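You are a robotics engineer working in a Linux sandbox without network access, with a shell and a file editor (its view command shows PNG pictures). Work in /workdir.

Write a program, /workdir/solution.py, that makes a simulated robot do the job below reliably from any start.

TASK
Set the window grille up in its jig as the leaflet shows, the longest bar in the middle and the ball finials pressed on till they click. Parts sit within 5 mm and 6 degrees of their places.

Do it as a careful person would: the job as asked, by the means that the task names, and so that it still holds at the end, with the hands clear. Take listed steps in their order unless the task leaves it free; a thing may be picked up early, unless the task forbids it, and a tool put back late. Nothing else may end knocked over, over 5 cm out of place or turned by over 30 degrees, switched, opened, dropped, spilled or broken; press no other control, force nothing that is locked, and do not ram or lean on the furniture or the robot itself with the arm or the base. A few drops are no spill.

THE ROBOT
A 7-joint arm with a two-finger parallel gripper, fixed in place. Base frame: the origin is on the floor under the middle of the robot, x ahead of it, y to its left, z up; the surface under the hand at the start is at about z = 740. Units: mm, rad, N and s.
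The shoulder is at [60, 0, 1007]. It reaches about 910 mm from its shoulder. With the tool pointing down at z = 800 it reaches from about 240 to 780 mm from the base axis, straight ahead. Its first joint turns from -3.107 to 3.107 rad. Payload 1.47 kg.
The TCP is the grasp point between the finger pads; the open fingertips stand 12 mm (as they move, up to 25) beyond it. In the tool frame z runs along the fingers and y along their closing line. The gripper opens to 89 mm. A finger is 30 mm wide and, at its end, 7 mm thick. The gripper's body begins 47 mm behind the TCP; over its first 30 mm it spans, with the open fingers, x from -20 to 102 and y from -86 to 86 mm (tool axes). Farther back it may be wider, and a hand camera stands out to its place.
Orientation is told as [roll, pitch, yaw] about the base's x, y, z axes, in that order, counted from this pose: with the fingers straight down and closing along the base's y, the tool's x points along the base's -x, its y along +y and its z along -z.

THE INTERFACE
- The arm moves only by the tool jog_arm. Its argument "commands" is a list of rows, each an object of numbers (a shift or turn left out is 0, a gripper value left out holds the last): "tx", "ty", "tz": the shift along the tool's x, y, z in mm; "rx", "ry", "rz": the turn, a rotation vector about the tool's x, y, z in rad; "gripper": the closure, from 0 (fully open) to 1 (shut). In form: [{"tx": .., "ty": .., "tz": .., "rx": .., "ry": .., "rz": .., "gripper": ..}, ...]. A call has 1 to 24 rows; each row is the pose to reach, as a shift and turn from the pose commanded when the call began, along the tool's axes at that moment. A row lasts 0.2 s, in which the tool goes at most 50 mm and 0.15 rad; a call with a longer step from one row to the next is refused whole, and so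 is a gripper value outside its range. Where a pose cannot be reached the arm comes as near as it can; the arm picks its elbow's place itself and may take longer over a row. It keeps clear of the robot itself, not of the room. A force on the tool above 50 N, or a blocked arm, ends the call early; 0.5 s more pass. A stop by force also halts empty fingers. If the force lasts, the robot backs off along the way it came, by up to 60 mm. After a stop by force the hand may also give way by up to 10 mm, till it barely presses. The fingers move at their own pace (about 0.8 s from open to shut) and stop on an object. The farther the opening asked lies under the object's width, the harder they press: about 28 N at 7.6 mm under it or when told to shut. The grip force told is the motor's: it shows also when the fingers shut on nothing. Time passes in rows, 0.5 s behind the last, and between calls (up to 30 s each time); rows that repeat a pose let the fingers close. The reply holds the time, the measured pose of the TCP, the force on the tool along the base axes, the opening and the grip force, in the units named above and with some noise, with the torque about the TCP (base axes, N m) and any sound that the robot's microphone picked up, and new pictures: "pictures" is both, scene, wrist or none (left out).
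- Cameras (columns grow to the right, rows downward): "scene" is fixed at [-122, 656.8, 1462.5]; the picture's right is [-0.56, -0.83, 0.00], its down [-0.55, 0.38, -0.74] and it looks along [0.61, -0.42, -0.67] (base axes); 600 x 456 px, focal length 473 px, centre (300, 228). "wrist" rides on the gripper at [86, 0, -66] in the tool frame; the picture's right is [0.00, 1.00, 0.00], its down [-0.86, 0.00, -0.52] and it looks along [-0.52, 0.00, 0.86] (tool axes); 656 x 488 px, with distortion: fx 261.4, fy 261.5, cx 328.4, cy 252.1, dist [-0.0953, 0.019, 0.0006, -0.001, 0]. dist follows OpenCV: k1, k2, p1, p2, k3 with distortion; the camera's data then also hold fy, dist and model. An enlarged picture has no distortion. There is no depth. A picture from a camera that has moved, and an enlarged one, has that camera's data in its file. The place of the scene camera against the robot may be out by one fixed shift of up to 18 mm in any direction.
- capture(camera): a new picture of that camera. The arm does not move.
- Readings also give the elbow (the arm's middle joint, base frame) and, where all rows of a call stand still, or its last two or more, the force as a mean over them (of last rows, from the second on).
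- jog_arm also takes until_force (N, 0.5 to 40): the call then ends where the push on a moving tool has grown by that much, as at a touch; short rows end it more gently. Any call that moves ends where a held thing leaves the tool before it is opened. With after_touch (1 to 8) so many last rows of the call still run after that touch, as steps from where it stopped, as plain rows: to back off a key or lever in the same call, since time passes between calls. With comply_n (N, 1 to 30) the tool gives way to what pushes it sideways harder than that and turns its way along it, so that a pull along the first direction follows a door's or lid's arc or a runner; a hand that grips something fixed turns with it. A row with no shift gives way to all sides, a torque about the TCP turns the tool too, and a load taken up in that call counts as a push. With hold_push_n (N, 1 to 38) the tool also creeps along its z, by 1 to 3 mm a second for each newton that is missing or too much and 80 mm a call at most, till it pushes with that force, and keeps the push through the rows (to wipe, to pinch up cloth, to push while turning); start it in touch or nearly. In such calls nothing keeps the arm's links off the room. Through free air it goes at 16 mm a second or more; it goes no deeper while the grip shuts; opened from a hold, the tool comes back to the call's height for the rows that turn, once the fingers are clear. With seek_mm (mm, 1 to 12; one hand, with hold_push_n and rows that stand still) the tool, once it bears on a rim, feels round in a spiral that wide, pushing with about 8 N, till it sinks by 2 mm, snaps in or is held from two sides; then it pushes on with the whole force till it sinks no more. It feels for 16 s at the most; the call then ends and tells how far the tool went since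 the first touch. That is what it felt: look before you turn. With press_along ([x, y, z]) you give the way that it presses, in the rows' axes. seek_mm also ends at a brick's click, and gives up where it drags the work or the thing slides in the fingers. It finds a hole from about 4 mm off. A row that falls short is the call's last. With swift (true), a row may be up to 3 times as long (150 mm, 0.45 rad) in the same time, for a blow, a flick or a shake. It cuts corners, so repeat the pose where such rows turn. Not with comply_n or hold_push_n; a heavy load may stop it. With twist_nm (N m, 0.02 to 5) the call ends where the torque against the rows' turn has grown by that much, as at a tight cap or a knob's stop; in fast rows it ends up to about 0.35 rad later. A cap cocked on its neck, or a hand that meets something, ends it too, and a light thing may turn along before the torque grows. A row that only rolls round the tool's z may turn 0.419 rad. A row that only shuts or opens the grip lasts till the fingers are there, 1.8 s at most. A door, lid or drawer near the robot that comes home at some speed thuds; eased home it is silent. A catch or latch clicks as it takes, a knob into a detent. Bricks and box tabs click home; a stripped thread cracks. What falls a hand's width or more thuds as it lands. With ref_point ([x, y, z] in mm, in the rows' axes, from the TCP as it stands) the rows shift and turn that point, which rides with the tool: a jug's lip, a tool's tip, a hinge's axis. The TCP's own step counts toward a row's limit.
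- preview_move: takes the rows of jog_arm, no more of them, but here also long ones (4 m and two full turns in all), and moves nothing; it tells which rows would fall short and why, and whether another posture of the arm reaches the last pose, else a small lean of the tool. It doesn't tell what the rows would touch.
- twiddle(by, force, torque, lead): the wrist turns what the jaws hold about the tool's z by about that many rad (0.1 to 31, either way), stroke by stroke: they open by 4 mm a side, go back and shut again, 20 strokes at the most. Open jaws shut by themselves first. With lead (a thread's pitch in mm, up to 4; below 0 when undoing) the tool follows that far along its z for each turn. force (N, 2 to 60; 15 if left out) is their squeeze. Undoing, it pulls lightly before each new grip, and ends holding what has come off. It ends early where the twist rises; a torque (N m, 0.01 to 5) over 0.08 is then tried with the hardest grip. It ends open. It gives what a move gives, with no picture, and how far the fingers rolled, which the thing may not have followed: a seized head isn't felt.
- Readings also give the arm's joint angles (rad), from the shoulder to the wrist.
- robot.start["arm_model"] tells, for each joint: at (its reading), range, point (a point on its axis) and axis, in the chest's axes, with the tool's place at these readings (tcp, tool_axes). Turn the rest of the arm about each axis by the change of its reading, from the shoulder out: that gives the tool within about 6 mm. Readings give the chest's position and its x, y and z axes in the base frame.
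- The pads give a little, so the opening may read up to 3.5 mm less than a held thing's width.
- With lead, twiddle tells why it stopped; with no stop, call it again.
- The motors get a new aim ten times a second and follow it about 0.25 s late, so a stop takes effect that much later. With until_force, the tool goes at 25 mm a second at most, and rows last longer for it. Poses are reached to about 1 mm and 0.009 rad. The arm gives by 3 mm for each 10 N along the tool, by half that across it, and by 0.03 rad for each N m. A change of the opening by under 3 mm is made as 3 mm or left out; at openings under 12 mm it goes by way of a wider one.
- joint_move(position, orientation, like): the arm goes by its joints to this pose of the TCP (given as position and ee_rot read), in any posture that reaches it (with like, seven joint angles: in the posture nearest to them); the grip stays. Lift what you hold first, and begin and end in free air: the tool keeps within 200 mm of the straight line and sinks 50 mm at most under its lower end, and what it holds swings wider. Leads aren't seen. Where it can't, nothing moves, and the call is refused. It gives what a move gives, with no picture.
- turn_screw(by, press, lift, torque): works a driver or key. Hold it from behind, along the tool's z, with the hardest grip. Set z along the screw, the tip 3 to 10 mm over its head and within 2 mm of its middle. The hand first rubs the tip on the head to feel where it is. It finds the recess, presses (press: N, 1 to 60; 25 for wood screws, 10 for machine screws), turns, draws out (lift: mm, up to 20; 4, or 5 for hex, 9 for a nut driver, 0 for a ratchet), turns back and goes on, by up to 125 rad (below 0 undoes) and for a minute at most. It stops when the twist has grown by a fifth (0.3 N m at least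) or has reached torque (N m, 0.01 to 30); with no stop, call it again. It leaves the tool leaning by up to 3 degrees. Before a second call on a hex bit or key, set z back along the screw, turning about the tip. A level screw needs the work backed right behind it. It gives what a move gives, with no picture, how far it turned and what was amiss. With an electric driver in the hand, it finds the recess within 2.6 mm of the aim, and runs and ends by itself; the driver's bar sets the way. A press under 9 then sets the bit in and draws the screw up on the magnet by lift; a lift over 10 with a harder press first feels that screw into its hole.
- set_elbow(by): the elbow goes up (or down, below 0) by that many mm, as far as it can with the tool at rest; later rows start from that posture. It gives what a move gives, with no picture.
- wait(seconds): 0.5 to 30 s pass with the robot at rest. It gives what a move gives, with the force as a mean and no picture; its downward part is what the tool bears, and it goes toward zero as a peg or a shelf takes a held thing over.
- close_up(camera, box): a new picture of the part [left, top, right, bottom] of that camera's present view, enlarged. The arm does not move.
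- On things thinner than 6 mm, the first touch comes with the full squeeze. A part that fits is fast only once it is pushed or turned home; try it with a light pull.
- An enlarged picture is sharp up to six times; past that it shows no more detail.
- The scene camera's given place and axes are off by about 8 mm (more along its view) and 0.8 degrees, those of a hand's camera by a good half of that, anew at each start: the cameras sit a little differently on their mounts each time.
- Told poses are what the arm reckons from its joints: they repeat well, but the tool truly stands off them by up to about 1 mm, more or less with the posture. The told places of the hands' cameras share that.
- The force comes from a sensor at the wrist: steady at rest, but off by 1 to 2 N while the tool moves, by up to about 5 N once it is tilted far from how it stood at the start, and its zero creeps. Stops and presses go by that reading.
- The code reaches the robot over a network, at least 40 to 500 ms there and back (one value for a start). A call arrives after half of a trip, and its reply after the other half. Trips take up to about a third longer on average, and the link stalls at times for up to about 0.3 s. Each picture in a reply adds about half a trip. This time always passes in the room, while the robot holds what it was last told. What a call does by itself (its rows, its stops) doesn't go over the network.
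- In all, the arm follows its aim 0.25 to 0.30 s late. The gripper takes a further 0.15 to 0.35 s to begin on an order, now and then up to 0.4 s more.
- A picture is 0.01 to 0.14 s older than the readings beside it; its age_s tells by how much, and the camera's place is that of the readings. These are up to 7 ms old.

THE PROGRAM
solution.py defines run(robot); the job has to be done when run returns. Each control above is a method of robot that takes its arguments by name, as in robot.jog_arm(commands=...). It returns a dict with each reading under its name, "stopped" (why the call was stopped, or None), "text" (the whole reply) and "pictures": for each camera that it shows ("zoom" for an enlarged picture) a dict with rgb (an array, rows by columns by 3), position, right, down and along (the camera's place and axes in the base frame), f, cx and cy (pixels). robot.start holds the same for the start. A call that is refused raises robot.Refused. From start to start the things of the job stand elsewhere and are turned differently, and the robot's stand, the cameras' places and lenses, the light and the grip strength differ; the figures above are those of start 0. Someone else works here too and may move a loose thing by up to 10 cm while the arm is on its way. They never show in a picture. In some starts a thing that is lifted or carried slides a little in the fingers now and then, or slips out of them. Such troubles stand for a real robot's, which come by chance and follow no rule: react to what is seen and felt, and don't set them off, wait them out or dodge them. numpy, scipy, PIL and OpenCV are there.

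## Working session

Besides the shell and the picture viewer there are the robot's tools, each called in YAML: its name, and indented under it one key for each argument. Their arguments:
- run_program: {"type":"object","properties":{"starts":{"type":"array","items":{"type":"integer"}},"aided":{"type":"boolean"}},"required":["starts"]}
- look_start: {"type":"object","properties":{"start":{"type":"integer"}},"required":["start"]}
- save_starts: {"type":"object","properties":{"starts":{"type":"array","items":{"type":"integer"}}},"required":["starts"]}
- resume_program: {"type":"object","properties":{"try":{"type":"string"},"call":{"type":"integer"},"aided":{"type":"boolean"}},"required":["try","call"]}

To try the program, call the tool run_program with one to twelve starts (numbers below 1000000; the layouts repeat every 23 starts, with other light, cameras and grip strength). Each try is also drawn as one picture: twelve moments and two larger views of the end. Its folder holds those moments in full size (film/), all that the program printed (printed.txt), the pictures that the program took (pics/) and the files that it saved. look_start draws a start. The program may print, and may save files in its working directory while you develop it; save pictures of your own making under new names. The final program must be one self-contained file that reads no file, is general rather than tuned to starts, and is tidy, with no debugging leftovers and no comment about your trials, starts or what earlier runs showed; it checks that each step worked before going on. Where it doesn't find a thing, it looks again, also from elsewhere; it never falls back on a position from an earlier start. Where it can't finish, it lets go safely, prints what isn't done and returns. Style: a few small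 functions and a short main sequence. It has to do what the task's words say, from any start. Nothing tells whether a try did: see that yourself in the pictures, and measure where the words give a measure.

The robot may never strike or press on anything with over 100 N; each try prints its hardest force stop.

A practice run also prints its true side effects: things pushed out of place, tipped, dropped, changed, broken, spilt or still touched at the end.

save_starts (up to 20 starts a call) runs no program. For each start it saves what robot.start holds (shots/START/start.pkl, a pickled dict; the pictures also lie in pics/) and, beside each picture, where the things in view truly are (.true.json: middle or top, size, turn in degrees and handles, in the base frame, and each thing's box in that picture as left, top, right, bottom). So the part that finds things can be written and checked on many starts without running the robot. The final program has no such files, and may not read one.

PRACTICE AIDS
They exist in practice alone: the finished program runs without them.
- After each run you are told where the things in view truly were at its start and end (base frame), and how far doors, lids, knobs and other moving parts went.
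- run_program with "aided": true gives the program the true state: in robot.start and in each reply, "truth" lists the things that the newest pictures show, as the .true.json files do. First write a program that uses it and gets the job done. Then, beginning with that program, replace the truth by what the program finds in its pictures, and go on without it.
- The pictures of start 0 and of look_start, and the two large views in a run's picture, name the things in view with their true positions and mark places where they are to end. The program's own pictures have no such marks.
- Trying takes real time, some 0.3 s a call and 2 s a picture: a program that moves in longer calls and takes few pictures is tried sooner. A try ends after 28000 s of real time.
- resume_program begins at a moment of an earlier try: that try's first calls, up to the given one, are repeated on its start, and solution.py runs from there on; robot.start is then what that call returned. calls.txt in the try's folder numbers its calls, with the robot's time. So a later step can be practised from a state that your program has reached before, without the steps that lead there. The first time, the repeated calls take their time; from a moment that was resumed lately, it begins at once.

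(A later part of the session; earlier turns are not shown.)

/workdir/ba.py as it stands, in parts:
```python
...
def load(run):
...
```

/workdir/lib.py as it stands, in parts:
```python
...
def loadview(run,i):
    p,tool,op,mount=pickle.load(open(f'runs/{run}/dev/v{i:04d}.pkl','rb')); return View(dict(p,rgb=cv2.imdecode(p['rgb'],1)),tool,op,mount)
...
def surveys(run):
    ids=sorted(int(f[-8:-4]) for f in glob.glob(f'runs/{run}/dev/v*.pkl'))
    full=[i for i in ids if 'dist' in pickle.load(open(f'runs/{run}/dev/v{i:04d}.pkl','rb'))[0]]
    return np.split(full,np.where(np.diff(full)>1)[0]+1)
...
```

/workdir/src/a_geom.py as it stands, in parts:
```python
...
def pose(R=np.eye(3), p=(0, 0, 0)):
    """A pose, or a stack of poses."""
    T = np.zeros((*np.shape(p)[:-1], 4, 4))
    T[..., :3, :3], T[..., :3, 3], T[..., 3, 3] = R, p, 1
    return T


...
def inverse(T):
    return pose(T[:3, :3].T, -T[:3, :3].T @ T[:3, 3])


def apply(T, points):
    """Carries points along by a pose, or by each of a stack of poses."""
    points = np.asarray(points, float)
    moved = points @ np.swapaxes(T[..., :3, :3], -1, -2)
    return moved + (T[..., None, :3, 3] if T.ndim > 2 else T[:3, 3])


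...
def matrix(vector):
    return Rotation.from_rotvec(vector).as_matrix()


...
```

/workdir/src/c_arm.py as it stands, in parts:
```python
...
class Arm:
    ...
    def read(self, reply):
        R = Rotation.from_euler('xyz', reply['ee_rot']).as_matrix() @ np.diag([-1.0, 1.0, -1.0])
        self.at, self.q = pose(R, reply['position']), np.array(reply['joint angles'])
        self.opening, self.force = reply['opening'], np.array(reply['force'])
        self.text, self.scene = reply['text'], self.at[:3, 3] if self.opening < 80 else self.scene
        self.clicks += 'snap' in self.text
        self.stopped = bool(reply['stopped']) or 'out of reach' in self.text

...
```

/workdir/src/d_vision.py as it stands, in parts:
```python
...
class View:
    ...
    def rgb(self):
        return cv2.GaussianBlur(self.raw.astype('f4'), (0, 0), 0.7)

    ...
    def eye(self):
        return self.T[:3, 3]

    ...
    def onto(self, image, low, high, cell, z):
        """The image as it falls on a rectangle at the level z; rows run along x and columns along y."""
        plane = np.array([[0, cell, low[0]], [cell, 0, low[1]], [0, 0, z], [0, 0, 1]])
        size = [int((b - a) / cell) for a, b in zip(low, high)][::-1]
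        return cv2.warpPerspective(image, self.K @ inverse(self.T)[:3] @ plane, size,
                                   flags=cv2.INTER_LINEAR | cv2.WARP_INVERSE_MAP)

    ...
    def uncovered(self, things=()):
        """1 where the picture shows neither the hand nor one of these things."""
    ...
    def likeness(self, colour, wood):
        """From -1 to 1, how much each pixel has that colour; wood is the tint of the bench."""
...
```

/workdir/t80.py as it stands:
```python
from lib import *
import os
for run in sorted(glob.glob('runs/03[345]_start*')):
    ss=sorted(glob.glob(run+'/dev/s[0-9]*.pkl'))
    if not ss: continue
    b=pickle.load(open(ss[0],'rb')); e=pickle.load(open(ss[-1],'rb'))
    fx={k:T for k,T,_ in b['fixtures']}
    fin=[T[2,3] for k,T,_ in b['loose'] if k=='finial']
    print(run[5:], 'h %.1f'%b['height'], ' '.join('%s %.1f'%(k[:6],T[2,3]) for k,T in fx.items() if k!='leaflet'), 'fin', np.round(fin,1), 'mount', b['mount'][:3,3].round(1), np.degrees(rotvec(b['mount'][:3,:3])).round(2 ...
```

run_program:
  starts: [60,61,62,63,64,65,66,69]

```text
start 60: the program ran to its end; ended at 2893 s after 1726 calls; force stops 0; side effects: none; picture: runs/040_start60/film.png
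truly, at the start (base frame, mm): punched rail middle [450.0, -380.0, 766.0], turned -90.0 degrees; punched rail middle [505.0, -380.0, 766.0], turned -90.0 degrees; punched rail middle [559.0, -381.0, 766.0], turned -91.0 degrees; short square bar middle [555.0, 179.0, 844.0], turned -90.0 degrees; medium square bar middle [555.0, 323.0, 857.0], turned -90.0 degrees; long square bar middle [555.0, 371.0, 869.0], turned -90.0 degrees; medium square bar middle [555.0, 275.0, 857.0], turned -90.0 degrees; short square bar middle [555.0, 227.0, 844.0], turned -90.0 degrees; knuckled sleeve middle [357.0, 21.0, 770.0], turned 166.0 degrees; knuckled sleeve middle [516.0, 119.0, 770.0], turned -117.0 degrees; knuckled sleeve middle [266.0, -28.0, 770.0], turned 48.0 degrees; scroll ring middle [422.0, 149.0, 763.0], turned -17.0 degrees; scroll ring middle [632.0, 109.0, 763.0], turned 123.0 degrees; scroll ring middle [629.0, 346.0, 763.0], turned 111.0 degrees; scroll ring middle [400.0, 437.0, 763.0], turned -100.0 degrees; ball finial middle [364.0, -67.0, 750.0], turned 136.0 degrees
truly, at the end (base frame, mm): punched rail middle [460.0, -50.0, 788.0], turned -90.0 degrees; punched rail middle [460.0, -50.0, 856.0], turned -90.0 degrees; punched rail middle [460.0, -50.0, 910.0], turned 90.0 degrees; short square bar middle [460.0, -166.0, 844.0], turned 180.0 degrees; medium square bar middle [460.0, 8.0, 857.0], turned 180.0 degrees; long square bar middle [460.0, -50.0, 869.0], turned -90.0 degrees; medium square bar middle [460.0, -108.0, 857.0], turned 179.0 degrees; short square bar middle [460.0, 66.0, 844.0], turned -180.0 degrees; knuckled sleeve middle [460.0, 67.0, 822.0], turned 134.0 degrees; knuckled sleeve middle [460.0, -50.0, 822.0], turned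 -144.0 degrees; knuckled sleeve middle [460.0, -166.0, 822.0], turned 33.0 degrees; scroll ring middle [460.0, 36.0, 883.0], turned 90.0 degrees; scroll ring middle [460.0, -78.0, 883.0], turned 90.0 degrees; scroll ring middle [460.0, -20.0, 883.0], turned 90.0 degrees; scroll ring middle [460.0, -138.0, 883.0], turned 90.0 degrees; ball finial middle [460.0, 66.0, 941.0], turned 77.0 degrees
Trying again: the short bar has slipped out.
Trying again: a move was cut short.
Trying again: the finial has slipped out.

start 61: the program ran to its end; ended at 2721 s after 1294 calls; force stops 0; side effects: none; picture: runs/040_start61/film.png
truly, at the start (base frame, mm): punched rail middle [500.0, -330.0, 766.0], turned -90.0 degrees; punched rail middle [555.0, -330.0, 766.0], turned -90.0 degrees; punched rail middle [620.0, -333.0, 766.0], turned -93.0 degrees; short square bar middle [605.0, 229.0, 844.0], turned -90.0 degrees; medium square bar middle [605.0, 373.0, 857.0], turned -90.0 degrees; long square bar middle [605.0, 421.0, 869.0], turned -90.0 degrees; medium square bar middle [605.0, 325.0, 857.0], turned -90.0 degrees; short square bar middle [605.0, 277.0, 844.0], turned -90.0 degrees; knuckled sleeve middle [566.0, 139.0, 770.0], turned 164.0 degrees; knuckled sleeve middle [539.0, 530.0, 770.0], turned -60.0 degrees; knuckled sleeve middle [335.0, 270.0, 770.0], turned 167.0 degrees; scroll ring middle [435.0, 170.0, 748.0], turned -99.0 degrees; scroll ring middle [460.0, 449.0, 763.0], turned 20.0 degrees; scroll ring middle [651.0, 282.0, 763.0], turned -125.0 degrees; scroll ring middle [343.0, 335.0, 763.0], turned 125.0 degrees; ball finial middle [432.0, 110.0, 750.0], turned -14.0 degrees
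truly, at the end (base frame, mm): punched rail middle [512.0, -1.0, 910.0], turned 90.0 degrees; punched rail middle [511.0, -1.0, 856.0], turned 90.0 degrees; punched rail middle [510.0, 0.0, 788.0], turned 90.0 degrees; short square bar middle [511.0, -116.0, 845.0], turned 180.0 degrees; medium square bar middle [511.0, 57.0, 857.0], turned 180.0 degrees; long square bar middle [511.0, -1.0, 870.0], turned 0.0 degrees; medium square bar middle [511.0, -59.0, 857.0], turned 180.0 degrees; short square bar middle [511.0, 115.0, 845.0], turned 180.0 degrees; knuckled sleeve middle [511.0, 115.0, 822.0], turned -125.0 degrees; knuckled sleeve middle [511.0, -1.0, 822.0], turned -120.0 degrees; knuckled sleeve middle [511.0, -117.0, 822.0], turned 57.0 degrees; scroll ring middle [512.0, 85.0, 883.0], turned 91.0 degrees; scroll ring middle [510.0, -87.0, 883.0], turned -90.0 degrees; scroll ring middle [511.0, 27.0, 883.0], turned -90.0 degrees; scroll ring middle [511.0, -30.0, 883.0], turned -90.0 degrees; ball finial middle [512.0, -2.0, 991.0], turned -150.0 degrees

start 62: the program ran to its end; ended at 2309 s after 1442 calls; force stops 0; side effects: none; picture: runs/040_start62/film.png
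truly, at the start (base frame, mm): punched rail middle [595.0, -480.0, 766.0], turned -88.0 degrees; punched rail middle [655.0, -480.0, 766.0], turned -90.0 degrees; punched rail middle [698.0, -484.0, 766.0], turned -91.0 degrees; short square bar middle [705.0, 79.0, 844.0], turned -90.0 degrees; medium square bar middle [705.0, 223.0, 857.0], turned -90.0 degrees; long square bar middle [705.0, 271.0, 869.0], turned -90.0 degrees; medium square bar middle [705.0, 175.0, 857.0], turned -90.0 degrees; short square bar middle [705.0, 127.0, 844.0], turned -90.0 degrees; knuckled sleeve middle [668.0, 236.0, 770.0], turned 121.0 degrees; knuckled sleeve middle [633.0, 121.0, 770.0], turned 48.0 degrees; knuckled sleeve middle [745.0, -218.0, 770.0], turned 88.0 degrees; scroll ring middle [594.0, 316.0, 763.0], turned 65.0 degrees; scroll ring middle [726.0, 30.0, 763.0], turned 166.0 degrees; scroll ring middle [501.0, 120.0, 777.0], turned -124.0 degrees; scroll ring middle [399.0, 58.0, 763.0], turned 141.0 degrees; ball finial middle [442.0, -283.0, 750.0], turned -167.0 degrees
truly, at the end (base frame, mm): punched rail middle [610.0, -151.0, 788.0], turned -90.0 degrees; punched rail middle [611.0, -151.0, 910.0], turned -90.0 degrees; punched rail middle [610.0, -151.0, 856.0], turned 90.0 degrees; short square bar middle [610.0, -266.0, 844.0], turned 180.0 degrees; medium square bar middle [610.0, -92.0, 857.0], turned 0.0 degrees; long square bar middle [610.0, -150.0, 869.0], turned -90.0 degrees; medium square bar middle [610.0, -208.0, 857.0], turned 180.0 degrees; short square bar middle [610.0, -35.0, 844.0], turned 180.0 degrees; knuckled sleeve middle [611.0, -35.0, 822.0], turned 37.0 degrees; knuckled sleeve middle [611.0, -151.0, 822.0], turned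 138.0 degrees; knuckled sleeve middle [610.0, -267.0, 822.0], turned -100.0 degrees; scroll ring middle [610.0, -238.0, 883.0], turned -90.0 degrees; scroll ring middle [611.0, -63.0, 883.0], turned -90.0 degrees; scroll ring middle [611.0, -180.0, 883.0], turned 90.0 degrees; scroll ring middle [611.0, -121.0, 883.0], turned -90.0 degrees; ball finial middle [610.0, -208.0, 966.0], turned -91.0 degrees

start 63: the program ran to its end; ended at 2592 s after 1664 calls; force stops 0; side effects: none; picture: runs/040_start63/film.png
truly, at the start (base frame, mm): punched rail middle [500.0, -380.0, 766.0], turned -90.0 degrees; punched rail middle [555.0, -380.0, 766.0], turned -90.0 degrees; punched rail middle [610.0, -380.0, 766.0], turned -90.0 degrees; short square bar middle [605.0, 179.0, 844.0], turned -90.0 degrees; medium square bar middle [605.0, 323.0, 857.0], turned -90.0 degrees; long square bar middle [605.0, 371.0, 869.0], turned -90.0 degrees; medium square bar middle [605.0, 275.0, 857.0], turned -90.0 degrees; short square bar middle [605.0, 227.0, 844.0], turned -90.0 degrees; knuckled sleeve middle [446.0, 173.0, 770.0], turned -128.0 degrees; knuckled sleeve middle [670.0, 153.0, 770.0], turned -129.0 degrees; knuckled sleeve middle [396.0, 20.0, 770.0], turned 129.0 degrees; scroll ring middle [455.0, 388.0, 763.0], turned -49.0 degrees; scroll ring middle [649.0, 67.0, 763.0], turned -4.0 degrees; scroll ring middle [583.0, -155.0, 748.0], turned 61.0 degrees; scroll ring middle [431.0, 443.0, 763.0], turned -21.0 degrees; ball finial middle [664.0, -93.0, 750.0], turned -179.0 degrees
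truly, at the end (base frame, mm): punched rail middle [510.0, -51.0, 788.0], turned -90.0 degrees; punched rail middle [510.0, -50.0, 856.0], turned -90.0 degrees; punched rail middle [510.0, -50.0, 910.0], turned -90.0 degrees; short square bar middle [510.0, -166.0, 844.0], turned 180.0 degrees; medium square bar middle [510.0, 8.0, 857.0], turned 180.0 degrees; long square bar middle [510.0, -50.0, 869.0], turned -90.0 degrees; medium square bar middle [510.0, -108.0, 857.0], turned 180.0 degrees; short square bar middle [510.0, 66.0, 844.0], turned 180.0 degrees; knuckled sleeve middle [510.0, -166.0, 822.0], turned 160.0 degrees; knuckled sleeve middle [509.0, -50.0, 822.0], turned -19.0 degrees; knuckled sleeve middle [511.0, 66.0, 822.0], turned 94.0 degrees; scroll ring middle [511.0, -78.0, 883.0], turned -90.0 degrees; scroll ring middle [511.0, -137.0, 883.0], turned -90.0 degrees; scroll ring middle [510.0, 36.0, 883.0], turned -90.0 degrees; scroll ring middle [510.0, -22.0, 883.0], turned 89.0 degrees; ball finial middle [510.0, -166.0, 941.0], turned -104.0 degrees
Trying again: a move was cut short.
Trying again: a move was cut short.
Trying again: a move was cut short.

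start 64: the program ran to its end; ended at 2182 s after 1271 calls; force stops 0; side effects: none; picture: runs/040_start64/film.png
truly, at the start (base frame, mm): punched rail middle [511.0, -478.0, 766.0], turned -93.0 degrees; punched rail middle [555.0, -480.0, 766.0], turned -90.0 degrees; punched rail middle [595.0, -479.0, 766.0], turned -90.0 degrees; short square bar middle [605.0, 79.0, 844.0], turned -90.0 degrees; medium square bar middle [605.0, 223.0, 857.0], turned -90.0 degrees; long square bar middle [605.0, 271.0, 869.0], turned -90.0 degrees; medium square bar middle [605.0, 175.0, 857.0], turned -90.0 degrees; short square bar middle [605.0, 127.0, 844.0], turned -90.0 degrees; knuckled sleeve middle [717.0, -71.0, 770.0], turned -92.0 degrees; knuckled sleeve middle [374.0, -226.0, 770.0], turned 4.0 degrees; knuckled sleeve middle [322.0, 46.0, 770.0], turned 73.0 degrees; scroll ring middle [439.0, 109.0, 763.0], turned -27.0 degrees; scroll ring middle [601.0, -19.0, 763.0], turned 24.0 degrees; scroll ring middle [553.0, 293.0, 763.0], turned 122.0 degrees; scroll ring middle [305.0, -97.0, 763.0], turned 102.0 degrees; ball finial middle [425.0, -145.0, 750.0], turned 141.0 degrees
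truly, at the end (base frame, mm): punched rail middle [510.0, -150.0, 788.0], turned -90.0 degrees; punched rail middle [510.0, -150.0, 856.0], turned -90.0 degrees; punched rail middle [510.0, -150.0, 910.0], turned 90.0 degrees; short square bar middle [510.0, -266.0, 844.0], turned 180.0 degrees; medium square bar middle [510.0, -92.0, 857.0], turned 180.0 degrees; long square bar middle [510.0, -150.0, 869.0], turned -90.0 degrees; medium square bar middle [510.0, -208.0, 857.0], turned 180.0 degrees; short square bar middle [510.0, -34.0, 844.0], turned 0.0 degrees; knuckled sleeve middle [510.0, -34.0, 822.0], turned 32.0 degrees; knuckled sleeve middle [511.0, -150.0, 822.0], turned -40.0 degrees; knuckled sleeve middle [510.0, -266.0, 822.0], turned -17.0 degrees; scroll ring middle [510.0, -178.0, 883.0], turned -90.0 degrees; scroll ring middle [509.0, -237.0, 883.0], turned -91.0 degrees; scroll ring middle [510.0, -63.0, 883.0], turned 88.0 degrees; scroll ring middle [509.0, -122.0, 883.0], turned -90.0 degrees; ball finial middle [510.0, -266.0, 941.0], turned -90.0 degrees

start 65: the program ran to its end; ended at 2298 s after 1210 calls; force stops 0; side effects: none; picture: runs/040_start65/film.png
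truly, at the start (base frame, mm): punched rail middle [700.0, 93.0, 766.0], turned -45.0 degrees; punched rail middle [732.0, 124.0, 766.0], turned -45.0 degrees; punched rail middle [773.0, 167.0, 766.0], turned -46.0 degrees; short square bar middle [372.0, 554.0, 844.0], turned -45.0 degrees; medium square bar middle [270.0, 656.0, 857.0], turned -45.0 degrees; long square bar middle [236.0, 690.0, 869.0], turned -45.0 degrees; medium square bar middle [304.0, 622.0, 857.0], turned -45.0 degrees; short square bar middle [338.0, 588.0, 844.0], turned -45.0 degrees; knuckled sleeve middle [121.0, 644.0, 770.0], turned 115.0 degrees; knuckled sleeve middle [216.0, 503.0, 770.0], turned -152.0 degrees; knuckled sleeve middle [614.0, 321.0, 770.0], turned 114.0 degrees; scroll ring middle [274.0, 776.0, 763.0], turned 79.0 degrees; scroll ring middle [426.0, 236.0, 763.0], turned 126.0 degrees; scroll ring middle [240.0, 271.0, 763.0], turned -179.0 degrees; scroll ring middle [398.0, 620.0, 763.0], turned 62.0 degrees; ball finial middle [452.0, 158.0, 750.0], turned -38.0 degrees
truly, at the end (base frame, mm): punched rail middle [467.0, 325.0, 856.0], turned -45.0 degrees; punched rail middle [467.0, 325.0, 910.0], turned 135.0 degrees; punched rail middle [467.0, 325.0, 788.0], turned -45.0 degrees; short square bar middle [549.0, 243.0, 844.0], turned -135.0 degrees; medium square bar middle [426.0, 366.0, 857.0], turned 46.0 degrees; long square bar middle [467.0, 325.0, 869.0], turned -45.0 degrees; medium square bar middle [508.0, 284.0, 857.0], turned -135.0 degrees; short square bar middle [384.0, 407.0, 845.0], turned -135.0 degrees; knuckled sleeve middle [467.0, 326.0, 822.0], turned -178.0 degrees; knuckled sleeve middle [549.0, 244.0, 822.0], turned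 111.0 degrees; knuckled sleeve middle [385.0, 407.0, 822.0], turned 112.0 degrees; scroll ring middle [446.0, 346.0, 883.0], turned 135.0 degrees; scroll ring middle [404.0, 386.0, 883.0], turned -44.0 degrees; scroll ring middle [488.0, 304.0, 883.0], turned 135.0 degrees; scroll ring middle [529.0, 263.0, 883.0], turned -45.0 degrees; ball finial middle [467.0, 325.0, 991.0], turned -58.0 degrees

start 66: the program ran to its end; ended at 2920 s after 1842 calls; force stops 0; side effects: none; picture: runs/040_start66/film.png
truly, at the start (base frame, mm): punched rail middle [693.0, 85.0, 766.0], turned -45.0 degrees; punched rail middle [733.0, 131.0, 766.0], turned -47.0 degrees; punched rail middle [775.0, 173.0, 766.0], turned -43.0 degrees; short square bar middle [372.0, 554.0, 844.0], turned -45.0 degrees; medium square bar middle [270.0, 656.0, 857.0], turned -45.0 degrees; long square bar middle [236.0, 690.0, 869.0], turned -45.0 degrees; medium square bar middle [304.0, 622.0, 857.0], turned -45.0 degrees; short square bar middle [338.0, 588.0, 844.0], turned -45.0 degrees; knuckled sleeve middle [227.0, 586.0, 770.0], turned -105.0 degrees; knuckled sleeve middle [495.0, 654.0, 770.0], turned 31.0 degrees; knuckled sleeve middle [439.0, 474.0, 770.0], turned -116.0 degrees; scroll ring middle [184.0, 543.0, 763.0], turned -133.0 degrees; scroll ring middle [227.0, 299.0, 763.0], turned -170.0 degrees; scroll ring middle [240.0, 247.0, 763.0], turned 56.0 degrees; scroll ring middle [205.0, 528.0, 763.0], turned 109.0 degrees; ball finial middle [308.0, 363.0, 750.0], turned 15.0 degrees
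truly, at the end (base frame, mm): punched rail middle [467.0, 325.0, 788.0], turned -45.0 degrees; punched rail middle [467.0, 325.0, 856.0], turned -45.0 degrees; punched rail middle [469.0, 325.0, 910.0], turned -45.0 degrees; short square bar middle [549.0, 243.0, 845.0], turned -135.0 degrees; medium square bar middle [426.0, 366.0, 857.0], turned 45.0 degrees; long square bar middle [467.0, 325.0, 870.0], turned -45.0 degrees; medium square bar middle [508.0, 284.0, 857.0], turned -135.0 degrees; short square bar middle [385.0, 407.0, 845.0], turned -135.0 degrees; knuckled sleeve middle [467.0, 326.0, 822.0], turned -15.0 degrees; knuckled sleeve middle [385.0, 407.0, 822.0], turned -146.0 degrees; knuckled sleeve middle [549.0, 243.0, 822.0], turned -132.0 degrees; scroll ring middle [407.0, 386.0, 883.0], turned -45.0 degrees; scroll ring middle [488.0, 305.0, 883.0], turned 135.0 degrees; scroll ring middle [530.0, 263.0, 883.0], turned -45.0 degrees; scroll ring middle [446.0, 346.0, 883.0], turned -45.0 degrees; ball finial middle [468.0, 324.0, 991.0], turned 45.0 degrees
Trying again: the rail has slipped out.
Trying again: the finial is not where it was.
Trying again: a move was cut short.
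Trying again: the finial has slipped out.
Trying again: the finial has slipped out.
Trying again: a move was cut short.

start 69: the program ran to its end; ended at 3245 s after 1909 calls; force stops 0; side effects: none; picture: runs/040_start69/film.png
truly, at the start (base frame, mm): punched rail middle [764.0, 9.0, 766.0], turned -46.0 degrees; punched rail middle [802.0, 47.0, 766.0], turned -46.0 degrees; punched rail middle [841.0, 92.0, 766.0], turned -45.0 degrees; short square bar middle [443.0, 484.0, 844.0], turned -45.0 degrees; medium square bar middle [341.0, 586.0, 857.0], turned -45.0 degrees; long square bar middle [307.0, 619.0, 869.0], turned -45.0 degrees; medium square bar middle [375.0, 552.0, 857.0], turned -45.0 degrees; short square bar middle [409.0, 518.0, 844.0], turned -45.0 degrees; knuckled sleeve middle [472.0, 512.0, 770.0], turned 99.0 degrees; knuckled sleeve middle [594.0, 313.0, 770.0], turned 32.0 degrees; knuckled sleeve middle [477.0, 143.0, 770.0], turned -172.0 degrees; scroll ring middle [237.0, 559.0, 763.0], turned -65.0 degrees; scroll ring middle [334.0, 338.0, 763.0], turned 146.0 degrees; scroll ring middle [551.0, 523.0, 763.0], turned 19.0 degrees; scroll ring middle [257.0, 254.0, 763.0], turned 78.0 degrees; ball finial middle [388.0, 139.0, 750.0], turned 171.0 degrees
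truly, at the end (base frame, mm): punched rail middle [538.0, 254.0, 856.0], turned 135.0 degrees; punched rail middle [538.0, 255.0, 910.0], turned 135.0 degrees; punched rail middle [538.0, 254.0, 788.0], turned 135.0 degrees; short square bar middle [455.0, 336.0, 844.0], turned -45.0 degrees; medium square bar middle [496.0, 296.0, 857.0], turned -135.0 degrees; long square bar middle [537.0, 255.0, 869.0], turned -45.0 degrees; medium square bar middle [578.0, 214.0, 857.0], turned -135.0 degrees; short square bar middle [620.0, 173.0, 844.0], turned -135.0 degrees; knuckled sleeve middle [455.0, 336.0, 822.0], turned 6.0 degrees; knuckled sleeve middle [537.0, 254.0, 822.0], turned 153.0 degrees; knuckled sleeve middle [620.0, 173.0, 822.0], turned -170.0 degrees; scroll ring middle [599.0, 193.0, 883.0], turned 134.0 degrees; scroll ring middle [477.0, 317.0, 883.0], turned -46.0 degrees; scroll ring middle [518.0, 275.0, 883.0], turned 134.0 degrees; scroll ring middle [559.0, 234.0, 883.0], turned -46.0 degrees; ball finial middle [456.0, 337.0, 941.0], turned 105.0 degrees
Trying again: the short bar has slipped out.
Trying again: the short bar has slipped out.
Trying again: a move was cut short.
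Trying again: the finial has slipped out.
```

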